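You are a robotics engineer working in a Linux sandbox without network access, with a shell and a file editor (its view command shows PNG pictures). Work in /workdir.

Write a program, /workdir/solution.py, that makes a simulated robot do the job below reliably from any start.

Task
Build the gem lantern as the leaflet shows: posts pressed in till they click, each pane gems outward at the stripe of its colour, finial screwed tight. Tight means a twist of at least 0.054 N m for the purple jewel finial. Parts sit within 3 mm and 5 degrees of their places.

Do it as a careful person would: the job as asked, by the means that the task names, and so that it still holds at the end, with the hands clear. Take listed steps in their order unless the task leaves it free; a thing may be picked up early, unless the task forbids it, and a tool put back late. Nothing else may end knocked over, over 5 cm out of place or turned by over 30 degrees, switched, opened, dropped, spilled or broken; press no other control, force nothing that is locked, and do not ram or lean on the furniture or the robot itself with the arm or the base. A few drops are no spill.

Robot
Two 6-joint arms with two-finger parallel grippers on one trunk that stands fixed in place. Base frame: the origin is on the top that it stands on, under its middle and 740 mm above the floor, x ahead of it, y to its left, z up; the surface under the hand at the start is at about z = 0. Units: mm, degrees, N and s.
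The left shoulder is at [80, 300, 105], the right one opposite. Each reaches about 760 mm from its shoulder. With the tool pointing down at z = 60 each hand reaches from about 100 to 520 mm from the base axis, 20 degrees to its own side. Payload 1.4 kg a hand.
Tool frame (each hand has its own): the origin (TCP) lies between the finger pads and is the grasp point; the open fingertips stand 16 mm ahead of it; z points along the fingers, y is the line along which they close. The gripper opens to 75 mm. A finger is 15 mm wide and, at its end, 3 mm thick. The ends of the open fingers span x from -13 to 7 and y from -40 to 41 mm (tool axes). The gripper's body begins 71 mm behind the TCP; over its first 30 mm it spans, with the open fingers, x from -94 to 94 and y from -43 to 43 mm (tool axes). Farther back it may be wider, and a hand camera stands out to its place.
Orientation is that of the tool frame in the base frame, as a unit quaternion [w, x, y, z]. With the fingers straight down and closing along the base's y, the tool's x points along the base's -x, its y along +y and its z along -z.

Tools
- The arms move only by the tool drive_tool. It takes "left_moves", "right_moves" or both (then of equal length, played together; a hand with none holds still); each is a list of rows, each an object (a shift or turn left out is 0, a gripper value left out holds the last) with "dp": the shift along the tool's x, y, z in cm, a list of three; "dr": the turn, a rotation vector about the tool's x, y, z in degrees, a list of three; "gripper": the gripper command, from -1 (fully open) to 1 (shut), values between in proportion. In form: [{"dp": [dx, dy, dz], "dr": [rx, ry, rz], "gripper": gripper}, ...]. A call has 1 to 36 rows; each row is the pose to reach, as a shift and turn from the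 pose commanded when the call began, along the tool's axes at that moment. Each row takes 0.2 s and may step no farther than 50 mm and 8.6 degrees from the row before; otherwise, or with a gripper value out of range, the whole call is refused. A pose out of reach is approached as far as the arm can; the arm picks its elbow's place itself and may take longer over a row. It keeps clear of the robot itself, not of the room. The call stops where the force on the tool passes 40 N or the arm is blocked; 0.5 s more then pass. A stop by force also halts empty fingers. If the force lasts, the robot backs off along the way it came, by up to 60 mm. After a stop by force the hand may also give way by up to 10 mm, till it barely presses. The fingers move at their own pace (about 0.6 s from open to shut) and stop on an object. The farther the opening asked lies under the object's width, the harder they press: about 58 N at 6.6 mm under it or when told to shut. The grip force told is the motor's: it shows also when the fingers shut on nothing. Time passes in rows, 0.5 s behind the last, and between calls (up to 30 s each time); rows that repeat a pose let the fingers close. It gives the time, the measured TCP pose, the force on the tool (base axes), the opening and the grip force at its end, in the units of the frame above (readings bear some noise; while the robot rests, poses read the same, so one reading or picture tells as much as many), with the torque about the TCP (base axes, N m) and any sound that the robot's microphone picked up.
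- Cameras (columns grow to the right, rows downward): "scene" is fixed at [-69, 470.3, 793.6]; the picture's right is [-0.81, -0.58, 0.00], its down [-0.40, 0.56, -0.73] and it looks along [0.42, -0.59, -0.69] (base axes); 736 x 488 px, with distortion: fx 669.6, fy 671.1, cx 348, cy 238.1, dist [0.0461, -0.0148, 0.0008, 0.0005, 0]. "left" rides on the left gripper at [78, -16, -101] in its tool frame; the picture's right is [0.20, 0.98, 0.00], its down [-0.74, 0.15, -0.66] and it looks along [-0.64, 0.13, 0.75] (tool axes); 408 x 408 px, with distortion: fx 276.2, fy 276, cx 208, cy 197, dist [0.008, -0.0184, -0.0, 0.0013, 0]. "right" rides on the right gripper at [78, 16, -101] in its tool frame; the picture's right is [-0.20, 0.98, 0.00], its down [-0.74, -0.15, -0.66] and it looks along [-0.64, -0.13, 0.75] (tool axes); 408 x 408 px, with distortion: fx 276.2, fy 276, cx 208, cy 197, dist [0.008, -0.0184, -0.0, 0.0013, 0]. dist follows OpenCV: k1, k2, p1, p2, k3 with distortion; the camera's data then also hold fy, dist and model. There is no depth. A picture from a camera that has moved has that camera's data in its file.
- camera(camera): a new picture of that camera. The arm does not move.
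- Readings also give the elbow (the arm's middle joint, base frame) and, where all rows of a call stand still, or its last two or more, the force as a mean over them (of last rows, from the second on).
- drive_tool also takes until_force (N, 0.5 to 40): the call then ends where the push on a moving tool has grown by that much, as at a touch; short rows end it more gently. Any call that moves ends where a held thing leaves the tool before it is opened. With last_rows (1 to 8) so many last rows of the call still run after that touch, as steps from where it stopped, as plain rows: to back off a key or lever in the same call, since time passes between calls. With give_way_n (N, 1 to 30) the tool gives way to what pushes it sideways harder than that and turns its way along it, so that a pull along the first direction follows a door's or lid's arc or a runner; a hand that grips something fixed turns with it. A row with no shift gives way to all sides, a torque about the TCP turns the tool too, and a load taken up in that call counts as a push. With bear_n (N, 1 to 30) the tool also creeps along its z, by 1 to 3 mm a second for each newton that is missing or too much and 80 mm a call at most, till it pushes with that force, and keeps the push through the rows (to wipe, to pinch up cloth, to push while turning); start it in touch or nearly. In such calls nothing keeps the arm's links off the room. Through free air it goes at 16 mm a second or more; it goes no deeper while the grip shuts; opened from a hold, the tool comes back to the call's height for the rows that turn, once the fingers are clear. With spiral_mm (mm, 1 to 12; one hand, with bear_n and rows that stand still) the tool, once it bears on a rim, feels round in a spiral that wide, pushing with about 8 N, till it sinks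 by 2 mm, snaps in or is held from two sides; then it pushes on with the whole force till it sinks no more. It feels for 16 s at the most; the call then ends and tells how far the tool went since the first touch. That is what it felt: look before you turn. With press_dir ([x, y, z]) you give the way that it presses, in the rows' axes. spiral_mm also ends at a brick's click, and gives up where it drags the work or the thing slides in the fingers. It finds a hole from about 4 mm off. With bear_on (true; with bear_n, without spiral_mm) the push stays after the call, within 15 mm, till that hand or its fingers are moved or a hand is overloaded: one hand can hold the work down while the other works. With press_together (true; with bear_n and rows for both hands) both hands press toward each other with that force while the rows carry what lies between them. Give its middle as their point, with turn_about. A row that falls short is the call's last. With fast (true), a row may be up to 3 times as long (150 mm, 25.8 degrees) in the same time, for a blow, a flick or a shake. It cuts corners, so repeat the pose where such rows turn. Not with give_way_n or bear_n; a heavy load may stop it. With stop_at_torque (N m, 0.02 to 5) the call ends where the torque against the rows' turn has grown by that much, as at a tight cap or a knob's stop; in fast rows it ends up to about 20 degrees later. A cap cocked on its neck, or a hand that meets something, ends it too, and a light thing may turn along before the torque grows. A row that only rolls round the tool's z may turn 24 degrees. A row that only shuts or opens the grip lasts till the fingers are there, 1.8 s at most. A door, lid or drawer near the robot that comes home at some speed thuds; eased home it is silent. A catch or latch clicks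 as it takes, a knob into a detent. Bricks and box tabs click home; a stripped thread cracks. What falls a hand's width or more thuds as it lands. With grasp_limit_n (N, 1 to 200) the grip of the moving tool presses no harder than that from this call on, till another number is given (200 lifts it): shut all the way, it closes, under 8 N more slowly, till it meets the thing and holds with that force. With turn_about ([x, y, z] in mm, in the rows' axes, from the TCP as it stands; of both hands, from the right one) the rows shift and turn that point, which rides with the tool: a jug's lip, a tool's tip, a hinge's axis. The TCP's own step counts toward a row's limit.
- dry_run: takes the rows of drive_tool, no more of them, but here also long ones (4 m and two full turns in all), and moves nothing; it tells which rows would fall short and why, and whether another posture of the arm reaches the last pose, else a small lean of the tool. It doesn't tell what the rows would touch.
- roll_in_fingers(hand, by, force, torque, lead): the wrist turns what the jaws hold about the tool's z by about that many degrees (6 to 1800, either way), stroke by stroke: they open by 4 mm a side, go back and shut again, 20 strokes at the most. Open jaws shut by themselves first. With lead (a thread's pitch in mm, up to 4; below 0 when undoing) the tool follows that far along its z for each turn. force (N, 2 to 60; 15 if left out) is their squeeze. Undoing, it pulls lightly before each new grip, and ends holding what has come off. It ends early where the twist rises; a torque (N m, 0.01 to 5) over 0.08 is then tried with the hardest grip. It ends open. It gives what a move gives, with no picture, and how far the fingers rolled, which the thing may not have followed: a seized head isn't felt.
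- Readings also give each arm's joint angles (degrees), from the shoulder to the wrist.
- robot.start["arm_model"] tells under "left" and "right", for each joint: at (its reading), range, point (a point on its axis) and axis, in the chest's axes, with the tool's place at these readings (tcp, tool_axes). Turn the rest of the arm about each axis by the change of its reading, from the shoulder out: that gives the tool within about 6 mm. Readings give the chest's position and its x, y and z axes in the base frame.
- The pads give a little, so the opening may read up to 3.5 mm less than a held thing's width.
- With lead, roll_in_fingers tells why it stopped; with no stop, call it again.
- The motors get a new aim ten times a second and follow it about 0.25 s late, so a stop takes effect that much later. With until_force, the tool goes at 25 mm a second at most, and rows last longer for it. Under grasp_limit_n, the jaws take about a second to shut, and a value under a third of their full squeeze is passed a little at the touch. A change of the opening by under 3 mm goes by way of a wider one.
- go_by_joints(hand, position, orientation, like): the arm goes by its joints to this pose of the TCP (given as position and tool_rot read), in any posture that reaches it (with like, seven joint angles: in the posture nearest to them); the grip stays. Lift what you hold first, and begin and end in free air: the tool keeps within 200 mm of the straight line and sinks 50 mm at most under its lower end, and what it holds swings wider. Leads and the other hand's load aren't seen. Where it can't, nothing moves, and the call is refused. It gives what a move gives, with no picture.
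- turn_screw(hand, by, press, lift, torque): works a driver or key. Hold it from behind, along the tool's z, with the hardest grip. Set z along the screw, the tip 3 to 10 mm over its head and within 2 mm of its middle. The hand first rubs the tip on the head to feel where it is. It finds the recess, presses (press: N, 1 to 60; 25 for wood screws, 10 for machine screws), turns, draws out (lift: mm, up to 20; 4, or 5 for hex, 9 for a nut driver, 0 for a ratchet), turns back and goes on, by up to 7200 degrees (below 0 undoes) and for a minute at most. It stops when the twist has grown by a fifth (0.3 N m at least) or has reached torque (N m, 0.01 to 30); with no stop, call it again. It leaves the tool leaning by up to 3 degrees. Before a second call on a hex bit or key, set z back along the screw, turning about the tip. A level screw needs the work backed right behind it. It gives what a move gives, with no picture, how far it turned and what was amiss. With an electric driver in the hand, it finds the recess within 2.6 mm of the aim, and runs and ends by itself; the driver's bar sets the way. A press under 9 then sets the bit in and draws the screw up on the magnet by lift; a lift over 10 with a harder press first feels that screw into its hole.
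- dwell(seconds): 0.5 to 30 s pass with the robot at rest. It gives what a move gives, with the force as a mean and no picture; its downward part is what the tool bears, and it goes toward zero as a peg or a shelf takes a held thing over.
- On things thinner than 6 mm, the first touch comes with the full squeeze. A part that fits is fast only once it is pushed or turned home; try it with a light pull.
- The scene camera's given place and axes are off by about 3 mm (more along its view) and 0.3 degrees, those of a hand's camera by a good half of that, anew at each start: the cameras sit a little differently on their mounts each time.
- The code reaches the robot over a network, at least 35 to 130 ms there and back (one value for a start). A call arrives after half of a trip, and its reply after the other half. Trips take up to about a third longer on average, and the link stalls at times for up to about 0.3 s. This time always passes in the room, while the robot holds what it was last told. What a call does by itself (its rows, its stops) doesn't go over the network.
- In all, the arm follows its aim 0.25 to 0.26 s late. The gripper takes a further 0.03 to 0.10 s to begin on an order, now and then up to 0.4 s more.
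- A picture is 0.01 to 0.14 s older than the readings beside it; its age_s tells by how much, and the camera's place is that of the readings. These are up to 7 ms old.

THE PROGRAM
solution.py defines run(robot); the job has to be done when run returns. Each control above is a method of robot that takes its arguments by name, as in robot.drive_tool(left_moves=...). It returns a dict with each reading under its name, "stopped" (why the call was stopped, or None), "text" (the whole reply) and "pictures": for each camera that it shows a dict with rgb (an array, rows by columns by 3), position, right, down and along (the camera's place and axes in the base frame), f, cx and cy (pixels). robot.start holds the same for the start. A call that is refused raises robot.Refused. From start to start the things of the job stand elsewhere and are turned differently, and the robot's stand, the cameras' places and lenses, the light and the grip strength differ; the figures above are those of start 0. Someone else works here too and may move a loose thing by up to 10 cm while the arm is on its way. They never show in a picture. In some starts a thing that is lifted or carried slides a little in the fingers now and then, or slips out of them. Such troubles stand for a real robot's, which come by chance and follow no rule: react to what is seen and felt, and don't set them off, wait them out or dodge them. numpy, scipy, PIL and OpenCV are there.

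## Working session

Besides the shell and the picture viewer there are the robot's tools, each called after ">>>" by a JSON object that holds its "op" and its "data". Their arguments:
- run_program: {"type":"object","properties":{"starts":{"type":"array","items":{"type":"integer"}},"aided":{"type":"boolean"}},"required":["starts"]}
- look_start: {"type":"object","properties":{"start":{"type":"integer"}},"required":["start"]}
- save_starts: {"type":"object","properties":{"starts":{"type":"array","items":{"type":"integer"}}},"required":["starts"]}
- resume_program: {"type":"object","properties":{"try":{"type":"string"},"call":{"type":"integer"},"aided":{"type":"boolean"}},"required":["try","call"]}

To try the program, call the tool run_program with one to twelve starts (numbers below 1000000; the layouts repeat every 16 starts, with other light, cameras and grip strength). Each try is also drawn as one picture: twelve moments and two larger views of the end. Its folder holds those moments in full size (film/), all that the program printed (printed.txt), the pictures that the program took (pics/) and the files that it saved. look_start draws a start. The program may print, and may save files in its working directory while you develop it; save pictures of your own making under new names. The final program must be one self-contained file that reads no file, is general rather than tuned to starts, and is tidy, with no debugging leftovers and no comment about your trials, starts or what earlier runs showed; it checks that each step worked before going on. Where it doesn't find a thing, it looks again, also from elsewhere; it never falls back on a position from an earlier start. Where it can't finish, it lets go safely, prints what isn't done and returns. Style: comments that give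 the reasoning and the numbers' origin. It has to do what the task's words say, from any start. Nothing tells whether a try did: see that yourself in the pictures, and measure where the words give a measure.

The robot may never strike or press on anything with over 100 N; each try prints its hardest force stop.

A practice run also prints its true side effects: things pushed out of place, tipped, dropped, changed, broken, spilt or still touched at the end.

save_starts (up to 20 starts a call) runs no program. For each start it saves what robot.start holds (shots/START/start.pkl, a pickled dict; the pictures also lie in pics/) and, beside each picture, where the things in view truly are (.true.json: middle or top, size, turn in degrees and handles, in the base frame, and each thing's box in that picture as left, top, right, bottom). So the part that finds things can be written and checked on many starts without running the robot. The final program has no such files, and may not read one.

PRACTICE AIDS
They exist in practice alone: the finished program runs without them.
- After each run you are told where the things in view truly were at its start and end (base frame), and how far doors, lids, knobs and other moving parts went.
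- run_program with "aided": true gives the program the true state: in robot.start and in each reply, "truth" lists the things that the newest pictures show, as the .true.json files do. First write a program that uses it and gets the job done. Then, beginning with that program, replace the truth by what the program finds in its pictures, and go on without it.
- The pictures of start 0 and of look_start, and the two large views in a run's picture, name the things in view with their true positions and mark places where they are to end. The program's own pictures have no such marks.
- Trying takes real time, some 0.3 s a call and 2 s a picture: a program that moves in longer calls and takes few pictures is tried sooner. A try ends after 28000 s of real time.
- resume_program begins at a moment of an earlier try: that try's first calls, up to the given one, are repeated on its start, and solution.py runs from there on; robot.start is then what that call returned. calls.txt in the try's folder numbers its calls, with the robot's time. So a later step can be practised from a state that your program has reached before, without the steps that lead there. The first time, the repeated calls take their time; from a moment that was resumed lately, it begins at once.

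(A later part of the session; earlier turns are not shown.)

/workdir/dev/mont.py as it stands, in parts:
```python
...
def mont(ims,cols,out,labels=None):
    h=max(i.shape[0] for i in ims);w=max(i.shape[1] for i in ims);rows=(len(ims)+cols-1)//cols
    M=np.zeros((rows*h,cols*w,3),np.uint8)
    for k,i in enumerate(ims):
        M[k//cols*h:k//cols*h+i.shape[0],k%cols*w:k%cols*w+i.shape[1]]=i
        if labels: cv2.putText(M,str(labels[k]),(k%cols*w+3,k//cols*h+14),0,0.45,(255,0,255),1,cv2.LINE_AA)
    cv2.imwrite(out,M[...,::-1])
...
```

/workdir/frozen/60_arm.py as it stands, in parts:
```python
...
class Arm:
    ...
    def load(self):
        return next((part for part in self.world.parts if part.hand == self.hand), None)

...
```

>>> {"op": "run_program", "data": {"starts": [1008,1009,1010,1011,1012,1013,1014,1015,1016,1017,1018,1019]}}

```text
start 1008: the program ran to its end; ended at 945 s after 469 calls; force stops 0; side effects: none; picture: runs/045_start1008/film.png
truly, at the start (base frame, mm): battery candle middle [415.0, -174.0, 38.0], turned 106.0 degrees; blue gem pane middle [403.0, 105.0, 58.0], turned -90.0 degrees; yellow gem pane middle [403.0, -15.0, 58.0], turned -90.0 degrees; green gem pane middle [403.0, -395.0, 58.0], turned -90.0 degrees; red gem pane middle [403.0, -515.0, 58.0], turned -90.0 degrees; black lantern roof middle [219.0, -448.0, 40.0], turned -41.0 degrees; grooved corner post middle [260.0, 110.0, 70.0], turned -90.0 degrees; grooved corner post middle [260.0, 60.0, 70.0], turned -90.0 degrees; grooved corner post middle [260.0, 10.0, 70.0], turned -90.0 degrees; grooved corner post middle [260.0, -40.0, 70.0], turned -90.0 degrees; purple jewel finial middle [236.0, -593.0, 25.0], turned 171.0 degrees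; white washing basket middle [415.0, 340.0, 30.0], turned -90.0 degrees; pink t-shirt middle [314.0, 335.0, 36.0], its own corners (two of the hem, then the upper outer ends) [[307.0, 399.0, 5.0], [294.0, 367.0, 6.0], [333.0, 257.0, 5.0], [282.0, 413.0, 6.0]], the middle of its top edge [346.0, 394.0, 37.0], 20% lying open; black lantern plinth middle [310.0, -205.0, 21.0], turned -90.0 degrees; lantern project board middle [345.0, -205.0, 16.0], turned -90.0 degrees; yellow t-shirt middle [558.0, 335.0, 36.0], its own corners (two of the hem, then the upper outer ends) [[551.0, 399.0, 5.0], [538.0, 367.0, 6.0], [577.0, 257.0, 5.0], [526.0, 413.0, 6.0]], the middle of its top edge [590.0, 394.0, 37.0], 20% lying open
truly, at the end (base frame, mm): blue gem pane middle [355.0, -205.0, 82.0], turned 90.0 degrees; red gem pane middle [263.0, -206.0, 82.0], turned -90.0 degrees; black lantern roof middle [310.0, -205.0, 156.0], turned -91.0 degrees; grooved corner post middle [265.0, -160.0, 77.0], turned -1.0 degrees; grooved corner post middle [355.0, -161.0, 77.0], turned -1.0 degrees; grooved corner post middle [264.0, -250.0, 77.0], turned -180.0 degrees; purple jewel finial middle [310.0, -205.0, 195.0], turned -71.0 degrees; pink t-shirt middle [314.0, 335.0, 36.0], its own corners (two of the hem, then the upper outer ends) [[307.0, 399.0, 5.0], [294.0, 367.0, 6.0], [333.0, 257.0, 5.0], [282.0, 413.0, 6.0]], the middle of its top edge [346.0, 394.0, 37.0], 20% lying open; black lantern plinth middle [309.0, -205.0, 21.0], turned -90.0 degrees; white washing basket middle [415.0, 340.0, 30.0], turned -90.0 degrees; lantern project board middle [345.0, -205.0, 16.0], turned -90.0 degrees; yellow t-shirt middle [558.0, 335.0, 36.0], its own corners (two of the hem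, then the upper outer ends) [[551.0, 399.0, 5.0], [538.0, 367.0, 6.0], [577.0, 257.0, 5.0], [526.0, 413.0, 6.0]], the middle of its top edge [590.0, 394.0, 37.0], 20% lying open
The finial bears a twist of 0.19 N m
Done: the lantern is built

start 1009: the program ran to its end; ended at 1002 s after 542 calls; force stops 0; side effects: none; picture: runs/045_start1009/film.png
truly, at the start (base frame, mm): battery candle middle [426.0, -183.0, 38.0], turned 34.0 degrees; blue gem pane middle [403.0, 105.0, 58.0], turned -90.0 degrees; yellow gem pane middle [403.0, -15.0, 58.0], turned -90.0 degrees; green gem pane middle [403.0, -395.0, 58.0], turned -90.0 degrees; red gem pane middle [403.0, -515.0, 58.0], turned -90.0 degrees; black lantern roof middle [164.0, -487.0, 37.0], turned -64.0 degrees; grooved corner post middle [260.0, 110.0, 70.0], turned -90.0 degrees; grooved corner post middle [260.0, 60.0, 70.0], turned -90.0 degrees; grooved corner post middle [260.0, 10.0, 70.0], turned -90.0 degrees; grooved corner post middle [260.0, -40.0, 70.0], turned -90.0 degrees; purple jewel finial middle [307.0, -572.0, 25.0], turned 126.0 degrees; white washing basket middle [415.0, 340.0, 30.0], turned -90.0 degrees; pink t-shirt middle [314.0, 335.0, 36.0], its own corners (two of the hem, then the upper outer ends) [[307.0, 399.0, 5.0], [294.0, 367.0, 6.0], [333.0, 257.0, 5.0], [282.0, 413.0, 6.0]], the middle of its top edge [346.0, 394.0, 37.0], 20% lying open; black lantern plinth middle [310.0, -205.0, 21.0], turned -90.0 degrees; lantern project board middle [345.0, -205.0, 16.0], turned -90.0 degrees; yellow t-shirt middle [558.0, 335.0, 36.0], its own corners (two of the hem, then the upper outer ends) [[551.0, 399.0, 5.0], [538.0, 367.0, 6.0],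 [577.0, 257.0, 5.0], [526.0, 413.0, 6.0]], the middle of its top edge [590.0, 394.0, 37.0], 20% lying open
truly, at the end (base frame, mm): blue gem pane middle [356.0, -205.0, 82.0], turned 90.0 degrees; black lantern roof middle [310.0, -205.0, 156.0], turned 89.0 degrees; grooved corner post middle [265.0, -160.0, 77.0], turned -180.0 degrees; grooved corner post middle [265.0, -250.0, 77.0], turned 179.0 degrees; purple jewel finial middle [310.0, -205.0, 195.0], turned -142.0 degrees; pink t-shirt middle [314.0, 335.0, 36.0], its own corners (two of the hem, then the upper outer ends) [[307.0, 399.0, 5.0], [294.0, 367.0, 6.0], [333.0, 257.0, 5.0], [282.0, 413.0, 6.0]], the middle of its top edge [346.0, 394.0, 37.0], 20% lying open; black lantern plinth middle [310.0, -205.0, 21.0], turned -90.0 degrees; white washing basket middle [415.0, 340.0, 30.0], turned -90.0 degrees; lantern project board middle [345.0, -205.0, 16.0], turned -90.0 degrees
Lost the finial; looking for it
The finial bears a twist of 0.22 N m
Done: the lantern is built

start 1010: the program ran to its end; ended at 956 s after 468 calls; force stops 0; side effects: none; picture: runs/045_start1010/film.png
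truly, at the start (base frame, mm): battery candle middle [421.0, -270.0, 38.0], turned 31.0 degrees; yellow gem pane middle [403.0, -15.0, 58.0], turned -90.0 degrees; green gem pane middle [403.0, -395.0, 58.0], turned -90.0 degrees; red gem pane middle [403.0, -515.0, 58.0], turned -90.0 degrees; black lantern roof middle [302.0, -390.0, 40.0], turned -81.0 degrees; grooved corner post middle [260.0, 110.0, 70.0], turned -90.0 degrees; grooved corner post middle [260.0, 60.0, 70.0], turned -90.0 degrees; grooved corner post middle [260.0, 10.0, 70.0], turned -90.0 degrees; grooved corner post middle [260.0, -40.0, 70.0], turned -90.0 degrees; purple jewel finial middle [301.0, -552.0, 25.0], turned -172.0 degrees; white washing basket middle [415.0, 340.0, 30.0], turned -90.0 degrees; pink t-shirt middle [314.0, 335.0, 36.0], its own corners (two of the hem, then the upper outer ends) [[307.0, 399.0, 5.0], [294.0, 367.0, 6.0], [333.0, 257.0, 5.0], [282.0, 413.0, 6.0]], the middle of its top edge [346.0, 394.0, 37.0], 20% lying open; yellow t-shirt middle [558.0, 335.0, 36.0], its own corners (two of the hem, then the upper outer ends) [[551.0, 399.0, 5.0], [538.0, 367.0, 6.0], [577.0, 257.0, 5.0], [526.0, 413.0, 6.0]], the middle of its top edge [590.0, 394.0, 37.0], 20% lying open; black lantern plinth middle [310.0, -205.0, 21.0], turned -90.0 degrees; lantern project board middle [345.0, -205.0, 16.0], turned -90.0 degrees
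truly, at the end (base frame, mm): blue gem pane middle [356.0, -205.0, 82.0], turned 90.0 degrees; yellow gem pane middle [310.0, -159.0, 82.0], turned 179.0 degrees; red gem pane middle [264.0, -205.0, 82.0], turned -90.0 degrees; black lantern roof middle [310.0, -205.0, 156.0], turned -91.0 degrees; grooved corner post middle [265.0, -160.0, 77.0], turned 0.0 degrees; grooved corner post middle [355.0, -160.0, 77.0], turned -1.0 degrees; grooved corner post middle [265.0, -250.0, 77.0], turned -180.0 degrees; purple jewel finial middle [310.0, -205.0, 195.0], turned -55.0 degrees; pink t-shirt middle [314.0, 335.0, 36.0], its own corners (two of the hem, then the upper outer ends) [[307.0, 399.0, 5.0], [294.0, 367.0, 6.0], [333.0, 257.0, 5.0], [282.0, 413.0, 6.0]], the middle of its top edge [346.0, 394.0, 37.0], 20% lying open; black lantern plinth middle [310.0, -205.0, 21.0], turned -90.0 degrees; white washing basket middle [415.0, 340.0, 30.0], turned -90.0 degrees; lantern project board middle [345.0, -205.0, 16.0], turned -90.0 degrees
The finial bears a twist of 0.14 N m
Done: the lantern is built

start 1011: the program ran to its end; ended at 1110 s after 568 calls; force stops 0; side effects: none; picture: runs/045_start1011/film.png
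truly, at the start (base frame, mm): battery candle middle [198.0, -141.0, 33.0], turned -179.0 degrees; blue gem pane middle [403.0, 205.0, 58.0], turned -90.0 degrees; yellow gem pane middle [403.0, 85.0, 58.0], turned -90.0 degrees; green gem pane middle [403.0, -295.0, 58.0], turned -90.0 degrees; red gem pane middle [403.0, -415.0, 58.0], turned -90.0 degrees; black lantern roof middle [194.0, -317.0, 38.0], turned -13.0 degrees; grooved corner post middle [260.0, 210.0, 70.0], turned -90.0 degrees; grooved corner post middle [260.0, 160.0, 70.0], turned -90.0 degrees; grooved corner post middle [260.0, 110.0, 70.0], turned -90.0 degrees; grooved corner post middle [260.0, 60.0, 70.0], turned -90.0 degrees; purple jewel finial middle [259.0, -582.0, 13.0], turned 2.0 degrees; white washing basket middle [415.0, 440.0, 30.0], turned -90.0 degrees; pink t-shirt middle [314.0, 435.0, 36.0], its own corners (two of the hem, then the upper outer ends) [[307.0, 499.0, 5.0], [294.0, 467.0, 6.0], [333.0, 357.0, 5.0], [282.0, 513.0, 6.0]], the middle of its top edge [346.0, 494.0, 37.0], 20% lying open; yellow t-shirt middle [558.0, 435.0, 36.0], its own corners (two of the hem, then the upper outer ends) [[551.0, 499.0, 5.0], [538.0, 467.0, 6.0], [577.0, 357.0, 5.0], [526.0, 513.0, 6.0]], the middle of its top edge [590.0, 494.0, 37.0], 20% lying open; black lantern plinth middle [310.0, -105.0, 21.0], turned -90.0 degrees; lantern project board middle [345.0, -105.0, 16.0], turned -90.0 degrees
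truly, at the end (base frame, mm): battery candle middle [310.0, -105.0, 54.0], turned -51.0 degrees; blue gem pane middle [356.0, -105.0, 82.0], turned 90.0 degrees; yellow gem pane middle [310.0, -59.0, 82.0], turned 180.0 degrees; red gem pane middle [264.0, -104.0, 82.0], turned -91.0 degrees; black lantern roof middle [310.0, -104.0, 156.0], turned -91.0 degrees; grooved corner post middle [265.0, -59.0, 77.0], turned -179.0 degrees; grooved corner post middle [355.0, -60.0, 77.0], turned -89.0 degrees; grooved corner post middle [265.0, -149.0, 77.0], turned -180.0 degrees; grooved corner post middle [355.0, -150.0, 77.0], turned 0.0 degrees; purple jewel finial middle [310.0, -104.0, 195.0], turned -19.0 degrees; pink t-shirt middle [314.0, 435.0, 36.0], its own corners (two of the hem, then the upper outer ends) [[307.0, 499.0, 5.0], [294.0, 467.0, 6.0], [333.0, 357.0, 5.0], [282.0, 513.0, 6.0]], the middle of its top edge [346.0, 494.0, 37.0], 20% lying open; white washing basket middle [415.0, 440.0, 30.0], turned -90.0 degrees; black lantern plinth middle [310.0, -105.0, 21.0], turned -90.0 degrees
The finial bears a twist of 0.17 N m
Done: the lantern is built

start 1012: the program ran to its end; ended at 859 s after 438 calls; force stops 0; side effects: none; picture: runs/045_start1012/film.png
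truly, at the start (base frame, mm): battery candle middle [334.0, -20.0, 38.0], turned -102.0 degrees; blue gem pane middle [403.0, 405.0, 58.0], turned -90.0 degrees; yellow gem pane middle [403.0, 285.0, 58.0], turned -90.0 degrees; green gem pane middle [403.0, -95.0, 58.0], turned -90.0 degrees; red gem pane middle [403.0, -215.0, 58.0], turned -90.0 degrees; black lantern roof middle [285.0, -150.0, 40.0], turned -90.0 degrees; grooved corner post middle [260.0, 410.0, 70.0], turned -90.0 degrees; grooved corner post middle [260.0, 360.0, 70.0], turned -90.0 degrees; grooved corner post middle [260.0, 310.0, 70.0], turned -90.0 degrees; grooved corner post middle [260.0, 260.0, 70.0], turned -90.0 degrees; purple jewel finial middle [230.0, -269.0, 25.0], turned 161.0 degrees; pink t-shirt middle [314.0, 635.0, 36.0], its own corners (two of the hem, then the upper outer ends) [[307.0, 699.0, 5.0], [294.0, 667.0, 6.0], [333.0, 557.0, 5.0], [282.0, 713.0, 6.0]], the middle of its top edge [346.0, 694.0, 37.0], 20% lying open; white washing basket middle [415.0, 640.0, 30.0], turned -90.0 degrees; yellow t-shirt middle [558.0, 635.0, 36.0], its own corners (two of the hem, then the upper outer ends) [[551.0, 699.0, 5.0], [538.0, 667.0, 6.0], [577.0, 557.0, 5.0], [526.0, 713.0, 6.0]], the middle of its top edge [590.0, 694.0, 37.0], 20% lying open; black lantern plinth middle [310.0, 95.0, 21.0], turned -90.0 degrees; lantern project board middle [345.0, 95.0, 16.0], turned -90.0 degrees
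truly, at the end (base frame, mm): red gem pane middle [264.0, 95.0, 82.0], turned -90.0 degrees; black lantern roof middle [310.0, 95.0, 156.0], turned -1.0 degrees; grooved corner post middle [265.0, 140.0, 77.0], turned -90.0 degrees; grooved corner post middle [265.0, 50.0, 77.0], turned -179.0 degrees; purple jewel finial middle [310.0, 95.0, 195.0], turned -120.0 degrees; pink t-shirt middle [314.0, 635.0, 36.0], its own corners (two of the hem, then the upper outer ends) [[307.0, 699.0, 5.0], [294.0, 667.0, 6.0], [333.0, 557.0, 5.0], [282.0, 713.0, 6.0]], the middle of its top edge [346.0, 694.0, 37.0], 20% lying open; black lantern plinth middle [310.0, 95.0, 21.0], turned -90.0 degrees; lantern project board middle [345.0, 95.0, 16.0], turned -90.0 degrees; white washing basket middle [415.0, 640.0, 30.0], turned -90.0 degrees
The finial bears a twist of 0.18 N m
Done: the lantern is built

start 1013: the program ran to its end; ended at 885 s after 432 calls; force stops 0; side effects: none; picture: runs/045_start1013/film.png
truly, at the start (base frame, mm): battery candle middle [300.0, -109.0, 38.0], turned 178.0 degrees; blue gem pane middle [403.0, 355.0, 58.0], turned -90.0 degrees; yellow gem pane middle [403.0, 235.0, 58.0], turned -90.0 degrees; green gem pane middle [403.0, -145.0, 58.0], turned -90.0 degrees; red gem pane middle [403.0, -265.0, 58.0], turned -90.0 degrees; black lantern roof middle [277.0, -227.0, 40.0], turned 93.0 degrees; grooved corner post middle [260.0, 360.0, 70.0], turned -90.0 degrees; grooved corner post middle [260.0, 310.0, 70.0], turned -90.0 degrees; grooved corner post middle [260.0, 260.0, 70.0], turned -90.0 degrees; grooved corner post middle [260.0, 210.0, 70.0], turned -90.0 degrees; purple jewel finial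 middle [314.0, -338.0, 25.0], turned -116.0 degrees; lantern project board middle [345.0, 45.0, 16.0], turned -90.0 degrees; black lantern plinth middle [310.0, 45.0, 21.0], turned -90.0 degrees; white washing basket middle [415.0, 590.0, 30.0], turned -90.0 degrees; pink t-shirt middle [314.0, 585.0, 36.0], its own corners (two of the hem, then the upper outer ends) [[307.0, 649.0, 5.0], [294.0, 617.0, 6.0], [333.0, 507.0, 5.0], [282.0, 663.0, 6.0]], the middle of its top edge [346.0, 644.0, 37.0], 20% lying open; gem lantern leaflet middle [614.0, 45.0, 133.0], turned -86.0 degrees
truly, at the end (base frame, mm): green gem pane middle [309.0, -1.0, 82.0], turned 0.0 degrees; red gem pane middle [264.0, 45.0, 82.0], turned -91.0 degrees; black lantern roof middle [310.0, 45.0, 156.0], turned -1.0 degrees; grooved corner post middle [265.0, 90.0, 77.0], turned 179.0 degrees; grooved corner post middle [264.0, 0.0, 77.0], turned 179.0 degrees; grooved corner post middle [354.0, 0.0, 77.0], turned -91.0 degrees; purple jewel finial middle [310.0, 45.0, 195.0], turned -7.0 degrees; pink t-shirt middle [314.0, 585.0, 36.0], its own corners (two of the hem, then the upper outer ends) [[307.0, 649.0, 5.0], [294.0, 617.0, 6.0], [333.0, 507.0, 5.0], [282.0, 663.0, 6.0]], the middle of its top edge [346.0, 644.0, 37.0], 20% lying open; white washing basket middle [415.0, 590.0, 30.0], turned -90.0 degrees
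The finial bears a twist of 0.16 N m
Done: the lantern is built

start 1014: the program ran to its end; ended at 867 s after 425 calls; force stops 0; side effects: none; picture: runs/045_start1014/film.png
truly, at the start (base frame, mm): battery candle middle [406.0, -172.0, 38.0], turned 97.0 degrees; blue gem pane middle [353.0, 455.0, 58.0], turned -90.0 degrees; yellow gem pane middle [353.0, 335.0, 58.0], turned -90.0 degrees; green gem pane middle [353.0, -45.0, 58.0], turned -90.0 degrees; red gem pane middle [353.0, -165.0, 58.0], turned -90.0 degrees; black lantern roof middle [243.0, -51.0, 40.0], turned -107.0 degrees; grooved corner post middle [210.0, 460.0, 70.0], turned -90.0 degrees; grooved corner post middle [210.0, 410.0, 70.0], turned -90.0 degrees; grooved corner post middle [210.0, 360.0, 70.0], turned -90.0 degrees; grooved corner post middle [210.0, 310.0, 70.0], turned -90.0 degrees; purple jewel finial middle [243.0, -247.0, 25.0], turned -46.0 degrees; pink t-shirt middle [264.0, 685.0, 36.0], its own corners (two of the hem, then the upper outer ends) [[257.0, 749.0, 5.0], [244.0, 717.0, 6.0], [283.0, 607.0, 5.0], [232.0, 763.0, 6.0]], the middle of its top edge [296.0, 744.0, 37.0], 20% lying open; white washing basket middle [365.0, 690.0, 30.0], turned -90.0 degrees; yellow t-shirt middle [508.0, 685.0, 36.0], its own corners (two of the hem, then the upper outer ends) [[501.0, 749.0, 5.0], [488.0, 717.0, 6.0], [527.0, 607.0, 5.0], [476.0, 763.0, 6.0]], the middle of its top edge [540.0, 744.0, 37.0], 20% lying open; black lantern plinth middle [260.0, 145.0, 21.0], turned -90.0 degrees; lantern project board middle [295.0, 145.0, 16.0], turned -90.0 degrees
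truly, at the end (base frame, mm): red gem pane middle [214.0, 146.0, 82.0], turned -91.0 degrees; black lantern roof middle [260.0, 145.0, 156.0], turned -91.0 degrees; grooved corner post middle [215.0, 191.0, 77.0], turned -180.0 degrees; grooved corner post middle [215.0, 101.0, 77.0], turned 180.0 degrees; grooved corner post middle [305.0, 100.0, 77.0], turned -90.0 degrees; purple jewel finial middle [260.0, 145.0, 195.0], turned 22.0 degrees; black lantern plinth middle [260.0, 145.0, 21.0], turned -90.0 degrees; lantern project board middle [295.0, 145.0, 16.0], turned -90.0 degrees; pink t-shirt middle [264.0, 685.0, 36.0], its own corners (two of the hem, then the upper outer ends) [[257.0, 749.0, 5.0], [244.0, 717.0, 6.0], [283.0, 607.0, 5.0], [232.0, 763.0, 6.0]], the middle of its top edge [296.0, 744.0, 37.0], 20% lying open
The finial bears a twist of 0.24 N m
Done: the lantern is built

start 1015: the program ran to its end; ended at 1004 s after 533 calls; force stops 0; side effects: none; picture: runs/045_start1015/film.png
truly, at the start (base frame, mm): battery candle middle [252.0, -677.0, 29.0], turned 60.0 degrees; blue gem pane middle [403.0, 105.0, 58.0], turned -90.0 degrees; yellow gem pane middle [403.0, -15.0, 58.0], turned -90.0 degrees; green gem pane middle [403.0, -395.0, 58.0], turned -90.0 degrees; red gem pane middle [403.0, -515.0, 58.0], turned -90.0 degrees; black lantern roof middle [196.0, -509.0, 38.0], turned -156.0 degrees; grooved corner post middle [260.0, 110.0, 70.0], turned -90.0 degrees; grooved corner post middle [260.0, 60.0, 70.0], turned -90.0 degrees; grooved corner post middle [260.0, 10.0, 70.0], turned -90.0 degrees; grooved corner post middle [260.0, -40.0, 70.0], turned -90.0 degrees; purple jewel finial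 middle [311.0, -569.0, 25.0], turned 45.0 degrees; white washing basket middle [415.0, 340.0, 30.0], turned -90.0 degrees; pink t-shirt middle [314.0, 335.0, 36.0], its own corners (two of the hem, then the upper outer ends) [[307.0, 399.0, 5.0], [294.0, 367.0, 6.0], [333.0, 257.0, 5.0], [282.0, 413.0, 6.0]], the middle of its top edge [346.0, 394.0, 37.0], 20% lying open; black lantern plinth middle [310.0, -205.0, 21.0], turned -90.0 degrees; lantern project board middle [345.0, -205.0, 16.0], turned -90.0 degrees; yellow t-shirt middle [558.0, 335.0, 36.0], its own corners (two of the hem, then the upper outer ends) [[551.0, 399.0, 5.0], [538.0, 367.0, 6.0], [577.0, 257.0, 5.0], [526.0, 413.0, 6.0]], the middle of its top edge [590.0, 394.0, 37.0], 20% lying open
truly, at the end (base frame, mm): blue gem pane middle [355.0, -205.0, 82.0], turned 90.0 degrees; black lantern roof middle [309.0, -205.0, 156.0], turned -1.0 degrees; grooved corner post middle [264.0, -160.0, 77.0], turned 179.0 degrees; grooved corner post middle [264.0, -250.0, 77.0], turned 179.0 degrees; purple jewel finial middle [309.0, -205.0, 195.0], turned -159.0 degrees; pink t-shirt middle [314.0, 335.0, 36.0], its own corners (two of the hem, then the upper outer ends) [[307.0, 399.0, 5.0], [294.0, 367.0, 6.0], [333.0, 257.0, 5.0], [282.0, 413.0, 6.0]], the middle of its top edge [346.0, 394.0, 37.0], 20% lying open; white washing basket middle [415.0, 340.0, 30.0], turned -90.0 degrees; black lantern plinth middle [309.0, -205.0, 21.0], turned -90.0 degrees; lantern project board middle [345.0, -205.0, 16.0], turned -90.0 degrees; yellow t-shirt middle [558.0, 335.0, 36.0], its own corners (two of the hem, then the upper outer ends) [[551.0, 399.0, 5.0], [538.0, 367.0, 6.0], [577.0, 257.0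, 5.0], [526.0, 413.0, 6.0]], the middle of its top edge [590.0, 394.0, 37.0], 20% lying open
Lost the finial; looking for it
The finial bears a twist of 0.16 N m
Done: the lantern is built

start 1016: the program ran to its end; ended at 1054 s after 644 calls; force stops 0; side effects: none; picture: runs/045_start1016/film.png
truly, at the start (base frame, mm): battery candle middle [417.0, -162.0, 38.0], turned -175.0 degrees; blue gem pane middle [403.0, 105.0, 58.0], turned -90.0 degrees; yellow gem pane middle [403.0, -15.0, 58.0], turned -90.0 degrees; green gem pane middle [403.0, -395.0, 58.0], turned -90.0 degrees; red gem pane middle [403.0, -515.0, 58.0], turned -90.0 degrees; black lantern roof middle [189.0, -377.0, 38.0], turned 100.0 degrees; grooved corner post middle [260.0, 110.0, 70.0], turned -90.0 degrees; grooved corner post middle [260.0, 60.0, 70.0], turned -90.0 degrees; grooved corner post middle [260.0, 10.0, 70.0], turned -90.0 degrees; grooved corner post middle [260.0, -40.0, 70.0], turned -90.0 degrees; purple jewel finial middle [189.0, -584.0, 16.0], turned -33.0 degrees; white washing basket middle [415.0, 340.0, 30.0], turned -90.0 degrees; pink t-shirt middle [314.0, 335.0, 36.0], its own corners (two of the hem, then the upper outer ends) [[307.0, 399.0, 5.0], [294.0, 367.0, 6.0], [333.0, 257.0, 5.0], [282.0, 413.0, 6.0]], the middle of its top edge [346.0, 394.0, 37.0], 20% lying open; black lantern plinth middle [310.0, -205.0, 21.0], turned -90.0 degrees; lantern project board middle [345.0, -205.0, 16.0], turned -90.0 degrees; yellow t-shirt middle [558.0, 335.0, 36.0], its own corners (two of the hem, then the upper outer ends) [[551.0, 399.0, 5.0], [538.0, 367.0, 6.0], [577.0, 257.0, 5.0], [526.0, 413.0, 6.0]], the middle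 of its top edge [590.0, 394.0, 37.0], 20% lying open
truly, at the end (base frame, mm): blue gem pane middle [356.0, -205.0, 82.0], turned 90.0 degrees; red gem pane middle [264.0, -205.0, 82.0], turned -89.0 degrees; black lantern roof middle [310.0, -206.0, 156.0], turned 180.0 degrees; grooved corner post middle [265.0, -161.0, 77.0], turned 0.0 degrees; grooved corner post middle [265.0, -251.0, 77.0], turned -179.0 degrees; purple jewel finial middle [310.0, -206.0, 195.0], turned 20.0 degrees; pink t-shirt middle [314.0, 335.0, 36.0], its own corners (two of the hem, then the upper outer ends) [[307.0, 399.0, 5.0], [294.0, 367.0, 6.0], [333.0, 257.0, 5.0], [282.0, 413.0, 6.0]], the middle of its top edge [346.0, 394.0, 37.0], 20% lying open; white washing basket middle [415.0, 340.0, 30.0], turned -90.0 degrees; black lantern plinth middle [310.0, -206.0, 21.0], turned -90.0 degrees; lantern project board middle [345.0, -205.0, 16.0], turned -90.0 degrees; yellow t-shirt middle [558.0, 335.0, 36.0], its own corners (two of the hem, then the upper outer ends) [[551.0, 399.0, 5.0], [538.0, 367.0, 6.0], [577.0, 257.0, 5.0], [526.0, 413.0, 6.0]], the middle of its top edge [590.0, 394.0, 37.0], 20% lying open
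The finial bears a twist of 0.23 N m
Done: the lantern is built

start 1017: the program ran to its end; ended at 1011 s after 521 calls; force stops 0; side effects: none; picture: runs/045_start1017/film.png
truly, at the start (base frame, mm): battery candle middle [468.0, -86.0, 38.0], turned 178.0 degrees; blue gem pane middle [403.0, 105.0, 58.0], turned -90.0 degrees; yellow gem pane middle [403.0, -15.0, 58.0], turned -90.0 degrees; green gem pane middle [403.0, -395.0, 58.0], turned -90.0 degrees; red gem pane middle [403.0, -515.0, 58.0], turned -90.0 degrees; black lantern roof middle [233.0, -427.0, 40.0], turned 45.0 degrees; grooved corner post middle [260.0, 110.0, 70.0], turned -90.0 degrees; grooved corner post middle [260.0, 60.0, 70.0], turned -90.0 degrees; grooved corner post middle [260.0, 10.0, 70.0], turned -90.0 degrees; grooved corner post middle [260.0, -40.0, 70.0], turned -90.0 degrees; purple jewel finial middle [297.0, -644.0, 16.0], turned 155.0 degrees; white washing basket middle [415.0, 340.0, 30.0], turned -90.0 degrees; pink t-shirt middle [314.0, 335.0, 36.0], its own corners (two of the hem, then the upper outer ends) [[307.0, 399.0, 5.0], [294.0, 367.0, 6.0], [333.0, 257.0, 5.0], [282.0, 413.0, 6.0]], the middle of its top edge [346.0, 394.0, 37.0], 20% lying open; black lantern plinth middle [310.0, -205.0, 21.0], turned -90.0 degrees; lantern project board middle [345.0, -205.0, 16.0], turned -90.0 degrees; yellow t-shirt middle [558.0, 335.0, 36.0], its own corners (two of the hem, then the upper outer ends) [[551.0, 399.0, 5.0], [538.0, 367.0, 6.0], [577.0, 257.0, 5.0], [526.0, 413.0, 6.0]], the middle of its top edge [590.0, 394.0, 37.0], 20% lying open
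truly, at the end (base frame, mm): blue gem pane middle [355.0, -205.0, 82.0], turned 90.0 degrees; red gem pane middle [263.0, -204.0, 82.0], turned -90.0 degrees; black lantern roof middle [309.0, -205.0, 156.0], turned 89.0 degrees; grooved corner post middle [264.0, -160.0, 77.0], turned -180.0 degrees; grooved corner post middle [354.0, -160.0, 77.0], turned 180.0 degrees; grooved corner post middle [264.0, -250.0, 77.0], turned 178.0 degrees; purple jewel finial middle [309.0, -205.0, 195.0], turned -85.0 degrees; pink t-shirt middle [314.0, 335.0, 36.0], its own corners (two of the hem, then the upper outer ends) [[307.0, 399.0, 5.0], [294.0, 367.0, 6.0], [333.0, 257.0, 5.0], [282.0, 413.0, 6.0]], the middle of its top edge [346.0, 394.0, 37.0], 20% lying open; black lantern plinth middle [309.0, -205.0, 21.0], turned -90.0 degrees; white washing basket middle [415.0, 340.0, 30.0], turned -90.0 degrees; lantern project board middle [345.0, -205.0, 16.0], turned -90.0 degrees
Lost the finial; looking for it
The finial bears a twist of 0.20 N m
Done: the lantern is built

start 1018: the program ran to its end; ended at 1017 s after 554 calls; force stops 0; side effects: none; picture: runs/045_start1018/film.png
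truly, at the start (base frame, mm): battery candle middle [438.0, -303.0, 38.0], turned 157.0 degrees; blue gem pane middle [403.0, 105.0, 58.0], turned -90.0 degrees; yellow gem pane middle [403.0, -15.0, 58.0], turned -90.0 degrees; green gem pane middle [403.0, -395.0, 58.0], turned -90.0 degrees; red gem pane middle [403.0, -515.0, 58.0], turned -90.0 degrees; black lantern roof middle [198.0, -379.0, 38.0], turned -163.0 degrees; grooved corner post middle [260.0, 110.0, 70.0], turned -90.0 degrees; grooved corner post middle [260.0, 60.0, 70.0], turned -90.0 degrees; grooved corner post middle [260.0, 10.0, 70.0], turned -90.0 degrees; grooved corner post middle [260.0, -40.0, 70.0], turned -90.0 degrees; purple jewel finial middle [292.0, -683.0, 13.0], turned -7.0 degrees; white washing basket middle [415.0, 340.0, 30.0], turned -90.0 degrees; pink t-shirt middle [314.0, 335.0, 36.0], its own corners (two of the hem, then the upper outer ends) [[307.0, 399.0, 5.0], [294.0, 367.0, 6.0], [333.0, 257.0, 5.0], [282.0, 413.0, 6.0]], the middle of its top edge [346.0, 394.0, 37.0], 20% lying open; black lantern plinth middle [310.0, -205.0, 21.0], turned -90.0 degrees; lantern project board middle [345.0, -205.0, 16.0], turned -90.0 degrees; yellow t-shirt middle [558.0, 335.0, 36.0], its own corners (two of the hem, then the upper outer ends) [[551.0, 399.0, 5.0], [538.0, 367.0, 6.0], [577.0, 257.0, 5.0], [526.0, 413.0, 6.0]], the middle of its top edge [590.0, 394.0, 37.0], 20% lying open
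truly, at the end (base frame, mm): blue gem pane middle [356.0, -205.0, 82.0], turned 90.0 degrees; red gem pane middle [263.0, -204.0, 82.0], turned -90.0 degrees; black lantern roof middle [309.0, -205.0, 156.0], turned 179.0 degrees; grooved corner post middle [265.0, -160.0, 77.0], turned -179.0 degrees; grooved corner post middle [264.0, -250.0, 77.0], turned -179.0 degrees; purple jewel finial middle [309.0, -205.0, 195.0], turned -71.0 degrees; pink t-shirt middle [314.0, 335.0, 36.0], its own corners (two of the hem, then the upper outer ends) [[307.0, 399.0, 5.0], [294.0, 367.0, 6.0], [333.0, 257.0, 5.0], [282.0, 413.0, 6.0]], the middle of its top edge [346.0, 394.0, 37.0], 20% lying open; white washing basket middle [415.0, 340.0, 30.0], turned -90.0 degrees; black lantern plinth middle [309.0, -205.0, 21.0], turned -90.0 degrees; lantern project board middle [345.0, -205.0, 16.0], turned -90.0 degrees; yellow t-shirt middle [558.0, 335.0, 36.0], its own corners (two of the hem, then the upper outer ends) [[551.0, 399.0, 5.0], [538.0, 367.0, 6.0], [577.0, 257.0, 5.0], [526.0, 413.0, 6.0]], the middle of its top edge [590.0, 394.0, 37.0], 20% lying open
The finial bears a twist of 0.23 N m
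Done: the lantern is built

start 1019: the program ran to its end; ended at 998 s after 481 calls; force stops 0; side effects: none; picture: runs/045_start1019/film.png
truly, at the start (base frame, mm): blue gem pane middle [403.0, 105.0, 58.0], turned -90.0 degrees; yellow gem pane middle [403.0, -15.0, 58.0], turned -90.0 degrees; green gem pane middle [403.0, -395.0, 58.0], turned -90.0 degrees; red gem pane middle [403.0, -515.0, 58.0], turned -90.0 degrees; black lantern roof middle [499.0, -504.0, 38.0], turned 162.0 degrees; grooved corner post middle [260.0, 110.0, 70.0], turned -90.0 degrees; grooved corner post middle [260.0, 60.0, 70.0], turned -90.0 degrees; grooved corner post middle [260.0, 10.0, 70.0], turned -90.0 degrees; grooved corner post middle [260.0, -40.0, 70.0], turned -90.0 degrees; white washing basket middle [415.0, 340.0, 30.0], turned -90.0 degrees; pink t-shirt middle [314.0, 335.0, 36.0], its own corners (two of the hem, then the upper outer ends) [[307.0, 399.0, 5.0], [294.0, 367.0, 6.0], [333.0, 257.0, 5.0], [282.0, 413.0, 6.0]], the middle of its top edge [346.0, 394.0, 37.0], 20% lying open; black lantern plinth middle [310.0, -205.0, 21.0], turned -90.0 degrees; lantern project board middle [345.0, -205.0, 16.0], turned -90.0 degrees; yellow t-shirt middle [558.0, 335.0, 36.0], its own corners (two of the hem, then the upper outer ends) [[551.0, 399.0, 5.0], [538.0, 367.0, 6.0], [577.0, 257.0, 5.0], [526.0, 413.0, 6.0]], the middle of its top edge [590.0, 394.0, 37.0], 20% lying open; gem lantern leaflet middle [652.0, -172.0, 133.0], turned -89.0 degrees
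truly, at the end (base frame, mm): blue gem pane middle [356.0, -205.0, 82.0], turned 90.0 degrees; yellow gem pane middle [310.0, -159.0, 82.0], turned 179.0 degrees; red gem pane middle [264.0, -204.0, 82.0], turned -90.0 degrees; black lantern roof middle [310.0, -205.0, 156.0], turned 179.0 degrees; grooved corner post middle [265.0, -160.0, 77.0], turned 0.0 degrees; grooved corner post middle [355.0, -160.0, 77.0], turned 0.0 degrees; grooved corner post middle [265.0, -250.0, 77.0], turned 180.0 degrees; purple jewel finial middle [310.0, -205.0, 195.0], turned -66.0 degrees; pink t-shirt middle [314.0, 335.0, 36.0], its own corners (two of the hem, then the upper outer ends) [[307.0, 399.0, 5.0], [294.0, 367.0, 6.0], [333.0, 257.0, 5.0], [282.0, 413.0, 6.0]], the middle of its top edge [346.0, 394.0, 37.0], 20% lying open; black lantern plinth middle [310.0, -205.0, 21.0], turned -90.0 degrees; white washing basket middle [415.0, 340.0, 30.0], turned -90.0 degrees; lantern project board middle [345.0, -205.0, 16.0], turned -90.0 degrees; yellow t-shirt middle [558.0, 335.0, 36.0], its own corners (two of the hem, then the upper outer ends) [[551.0, 399.0, 5.0], [538.0, 367.0, 6.0], [577.0, 257.0, 5.0], [526.0, 413.0, 6.0]], the middle of its top edge [590.0, 394.0, 37.0], 20% lying open
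The finial bears a twist of 0.14 N m
Done: the lantern is built
```

```bash
cd /workdir/runs; ls 045_start1009 045_start1009/film | head -30; ls 045_start1009/pics | tail -4; sed -n '1p;300,303p' 045_start1009/calls.txt | cut -c1-220; grep -il 'left the tool' 045*/calls.txt
```

```text
045_start1009:
calls.txt
film
film.png
pics
printed.txt
solution.py

045_start1009/film:
00_0s.png
01_49s.png
02_89s.png
03_166s.png
04_267s.png
05_364s.png
06_423s.png
07_527s.png
08_654s.png
09_809s.png
10_902s.png
11_1002s.png
494_right.json
494_right.png
582_scene.json
582_scene.png
1 5.0 s drive_tool
300 540.7 s drive_tool
301 543.5 s drive_tool
302 548.1 s drive_tool
303 548.1 s camera
```

```bash
cd /workdir/dev; cat mont.py | head -20; cat > t73.py <<'E'
"""lantern crops in an unaided try's scene pictures: the last before the roof is on, and the end"""
import json,glob,sys,numpy as np
from PIL import Image
from mont import mont
PL={3:(310,-105),14:(310,-105),13:(310,-55),5:(310,45),12:(310,45),4:(310,95),6:(260,145)}
def proj(j,p):
    d=np.array(p)-j['position'];z=d@j['along'];return np.array([j['cx']+j['f']*(d@j['right'])/z,j['cy']+j['f']*(d@j['down'])/z]),j['f']/z
ims=[];lab=[]
for d in sorted(glob.glob('/workdir/runs/'+sys.argv[1])):
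    s=int(d.split('start')[1]);O=PL.get(s%16,(310,-205))
    fs=sorted(glob.glob(d+'/pics/*_scene.png'),key=lambda g:int(g.split('/')[-1].split('_')[0]))
    j=json.load(open(fs[0][:-3]+'json'));c,k=proj(j,[*O,105]);r=125*k
    def dark(f):
        a=np.array(Image.open(f).convert('RGB'),float);pts=[proj(j,[O[0]+x,O[1]+y,150])[0].round().astype(int) for x in(-30,0,30) for y in(-30,0,30) if x or y]
        return np.array([a[p[1],p[0]] for p in pts])
    ref=dark(fs[-1]);i=len(fs)-1
    same=[np.median(np.abs(dark(f)-ref).max(1))<14 for f in fs]
    i=next(n for n in range(len(fs)*2//3,len(fs)) if same[n])
    for f in (fs[i-2],fs[-1]):
        ims.append(np.array(Image.open(f).convert('RGB').crop((c[0]-r,c[1]-r,c[0]+r,c[1]+r)).resize((290,290),Image.LANCZOS)));lab.append(f'{s} {f.split("/")[-1][:3]}')
mont(ims,6,'/workdir/tmp/a.png',lab)
E
python t73.py '045*'
```

```text
import sys,pickle,numpy as np,cv2
def mont(ims,cols,out,labels=None):
    h=max(i.shape[0] for i in ims);w=max(i.shape[1] for i in ims);rows=(len(ims)+cols-1)//cols
    M=np.zeros((rows*h,cols*w,3),np.uint8)
    for k,i in enumerate(ims):
        M[k//cols*h:k//cols*h+i.shape[0],k%cols*w:k%cols*w+i.shape[1]]=i
        if labels: cv2.putText(M,str(labels[k]),(k%cols*w+3,k//cols*h+14),0,0.45,(255,0,255),1,cv2.LINE_AA)
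    cv2.imwrite(out,M[...,::-1])
def up(im,s,box=None,gamma=1,flip=False):
    if box: im=im[box[1]:box[3],box[0]:box[2]]
    im=cv2.resize(im,None,fx=s,fy=s,interpolation=cv2.INTER_CUBIC)
    if gamma!=1: im=(255*(im/255.)**gamma).astype(np.uint8)
    return im[::-1,::-1].copy() if flip else im
```

View /workdir/tmp/a.png

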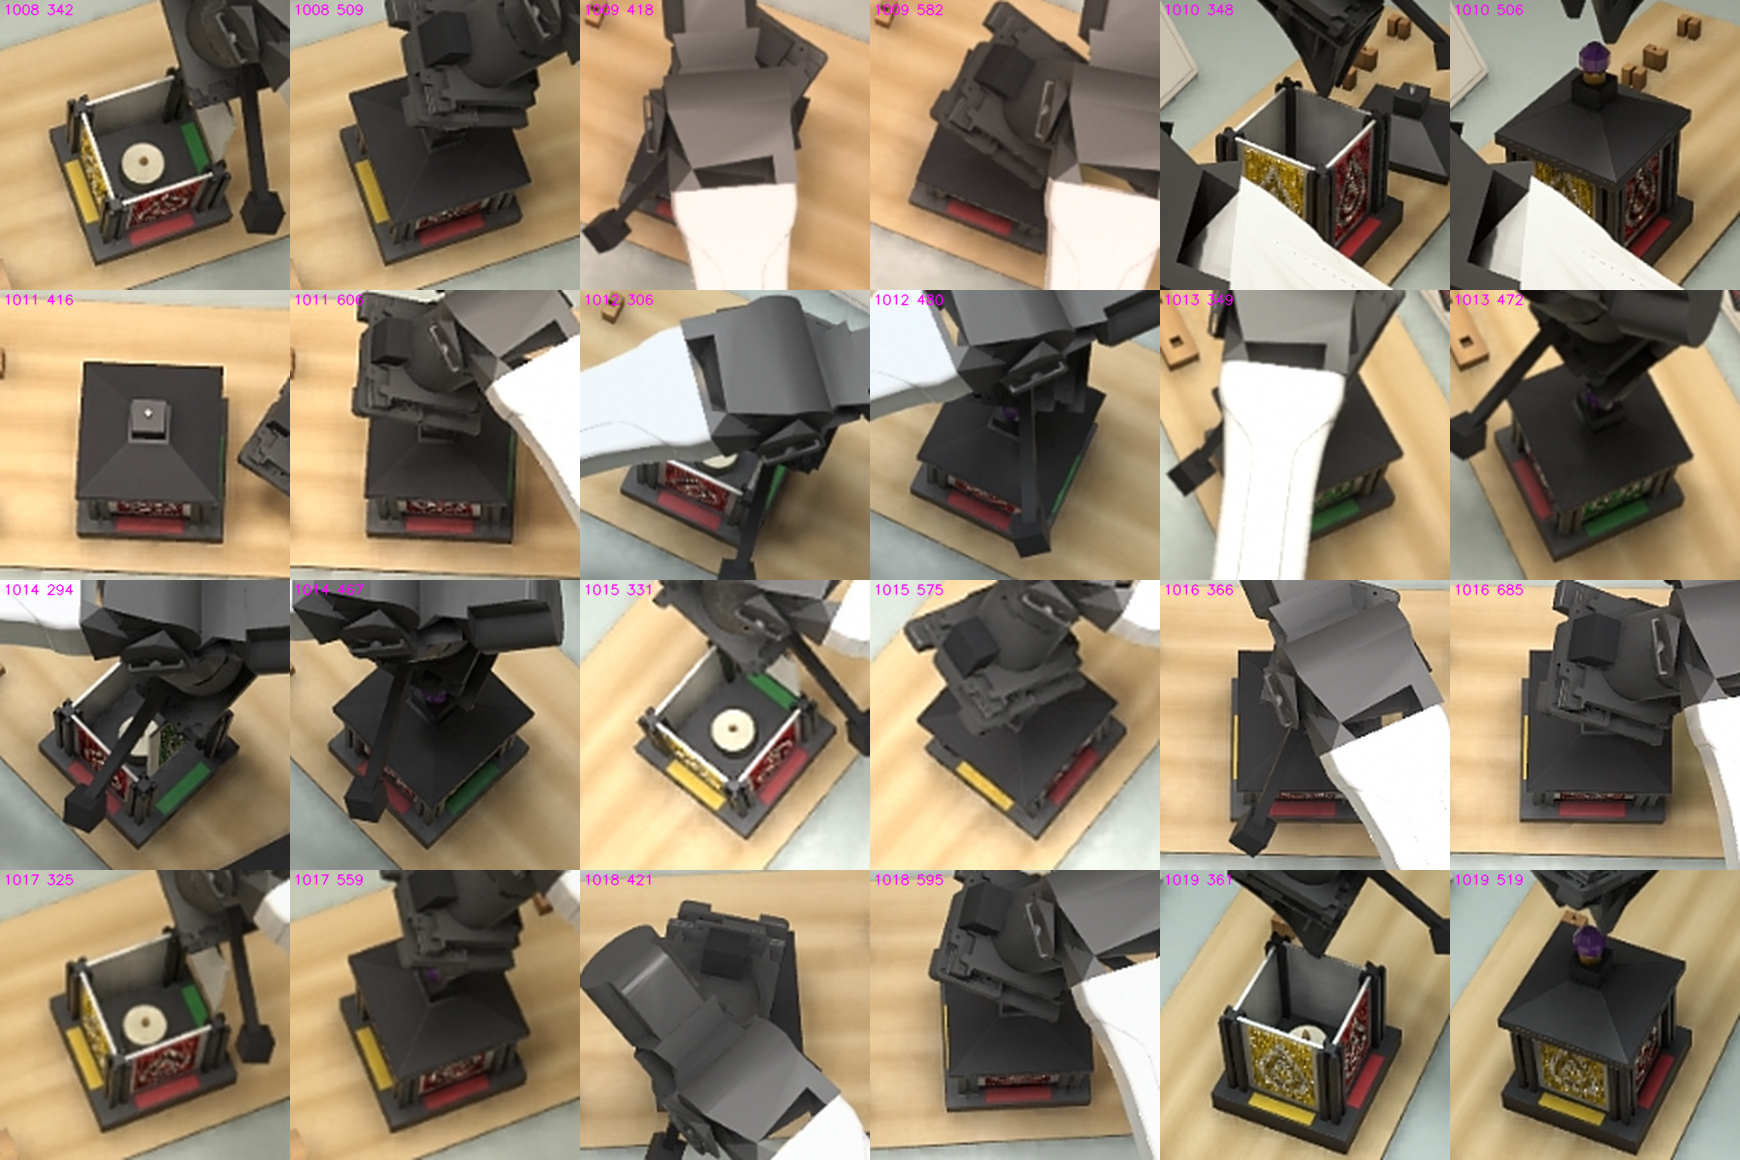

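```bash
cd /workdir/dev; cat > t74.py <<'E'
"""for unaided tries: the hand's picture after the last pane, and the scene's next one"""
import json,glob,sys,numpy as np
from PIL import Image
from mont import mont
PL={3:(310,-105),14:(310,-105),13:(310,-55),5:(310,45),12:(310,45),4:(310,95),6:(260,145)}
def proj(j,p):
    d=np.array(p)-j['position'];z=d@j['along'];return np.array([j['cx']+j['f']*(d@j['right'])/z,j['cy']+j['f']*(d@j['down'])/z]),j['f']/z
ims=[];lab=[]
for d in sorted(glob.glob('/workdir/runs/'+sys.argv[1])):
    s=int(d.split('start')[1]);O=PL.get(s%16,(310,-205))
    fs=sorted(glob.glob(d+'/pics/*.png'),key=lambda g:int(g.split('/')[-1].split('_')[0]))
    J=[json.load(open(f[:-3]+'json')) if 'scene' not in f or '/000_' in f else None for f in fs];S=[j for f,j in zip(fs,J) if '000_scene' in f][0]
    def tcp(j): return np.array(j['position'])+127*np.array(j['along'])-[*O,0]
    hand=[i for i,f in enumerate(fs) if 'scene' not in f]
    # the last pick at a holder of the red or green pane, then the last picture at the lantern before the hand leaves it
    last=max(i for i in hand if min(np.hypot(tcp(J[i])[0]-95,(tcp(J[i])[1]-y)/2) for y in(-190,-310))<22 and 45<tcp(J[i])[2]<115)
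    i=last
    for k in hand:
        if k>last:
            if np.abs(tcp(J[k])[:2]).max()>90: break
            i=k
    ims.append(np.array(Image.open(fs[i]).convert('RGB').rotate(180).resize((300,300),Image.LANCZOS)));lab.append(f'{s} {fs[i].split("/")[-1][:-4]}')
    f=next(f for f in fs[i:] if 'scene' in f);c,k=proj(S,[*O,90]);r=120*k
    ims.append(np.array(Image.open(f).convert('RGB').crop((c[0]-r,c[1]-r,c[0]+r,c[1]+r)).resize((300,300),Image.LANCZOS)));lab.append('')
mont([(255*(i/255)**.75).astype(np.uint8) for i in ims],6,'/workdir/tmp/a.png',lab)
E
python t74.py '045*'
```

```text
(no output)
```

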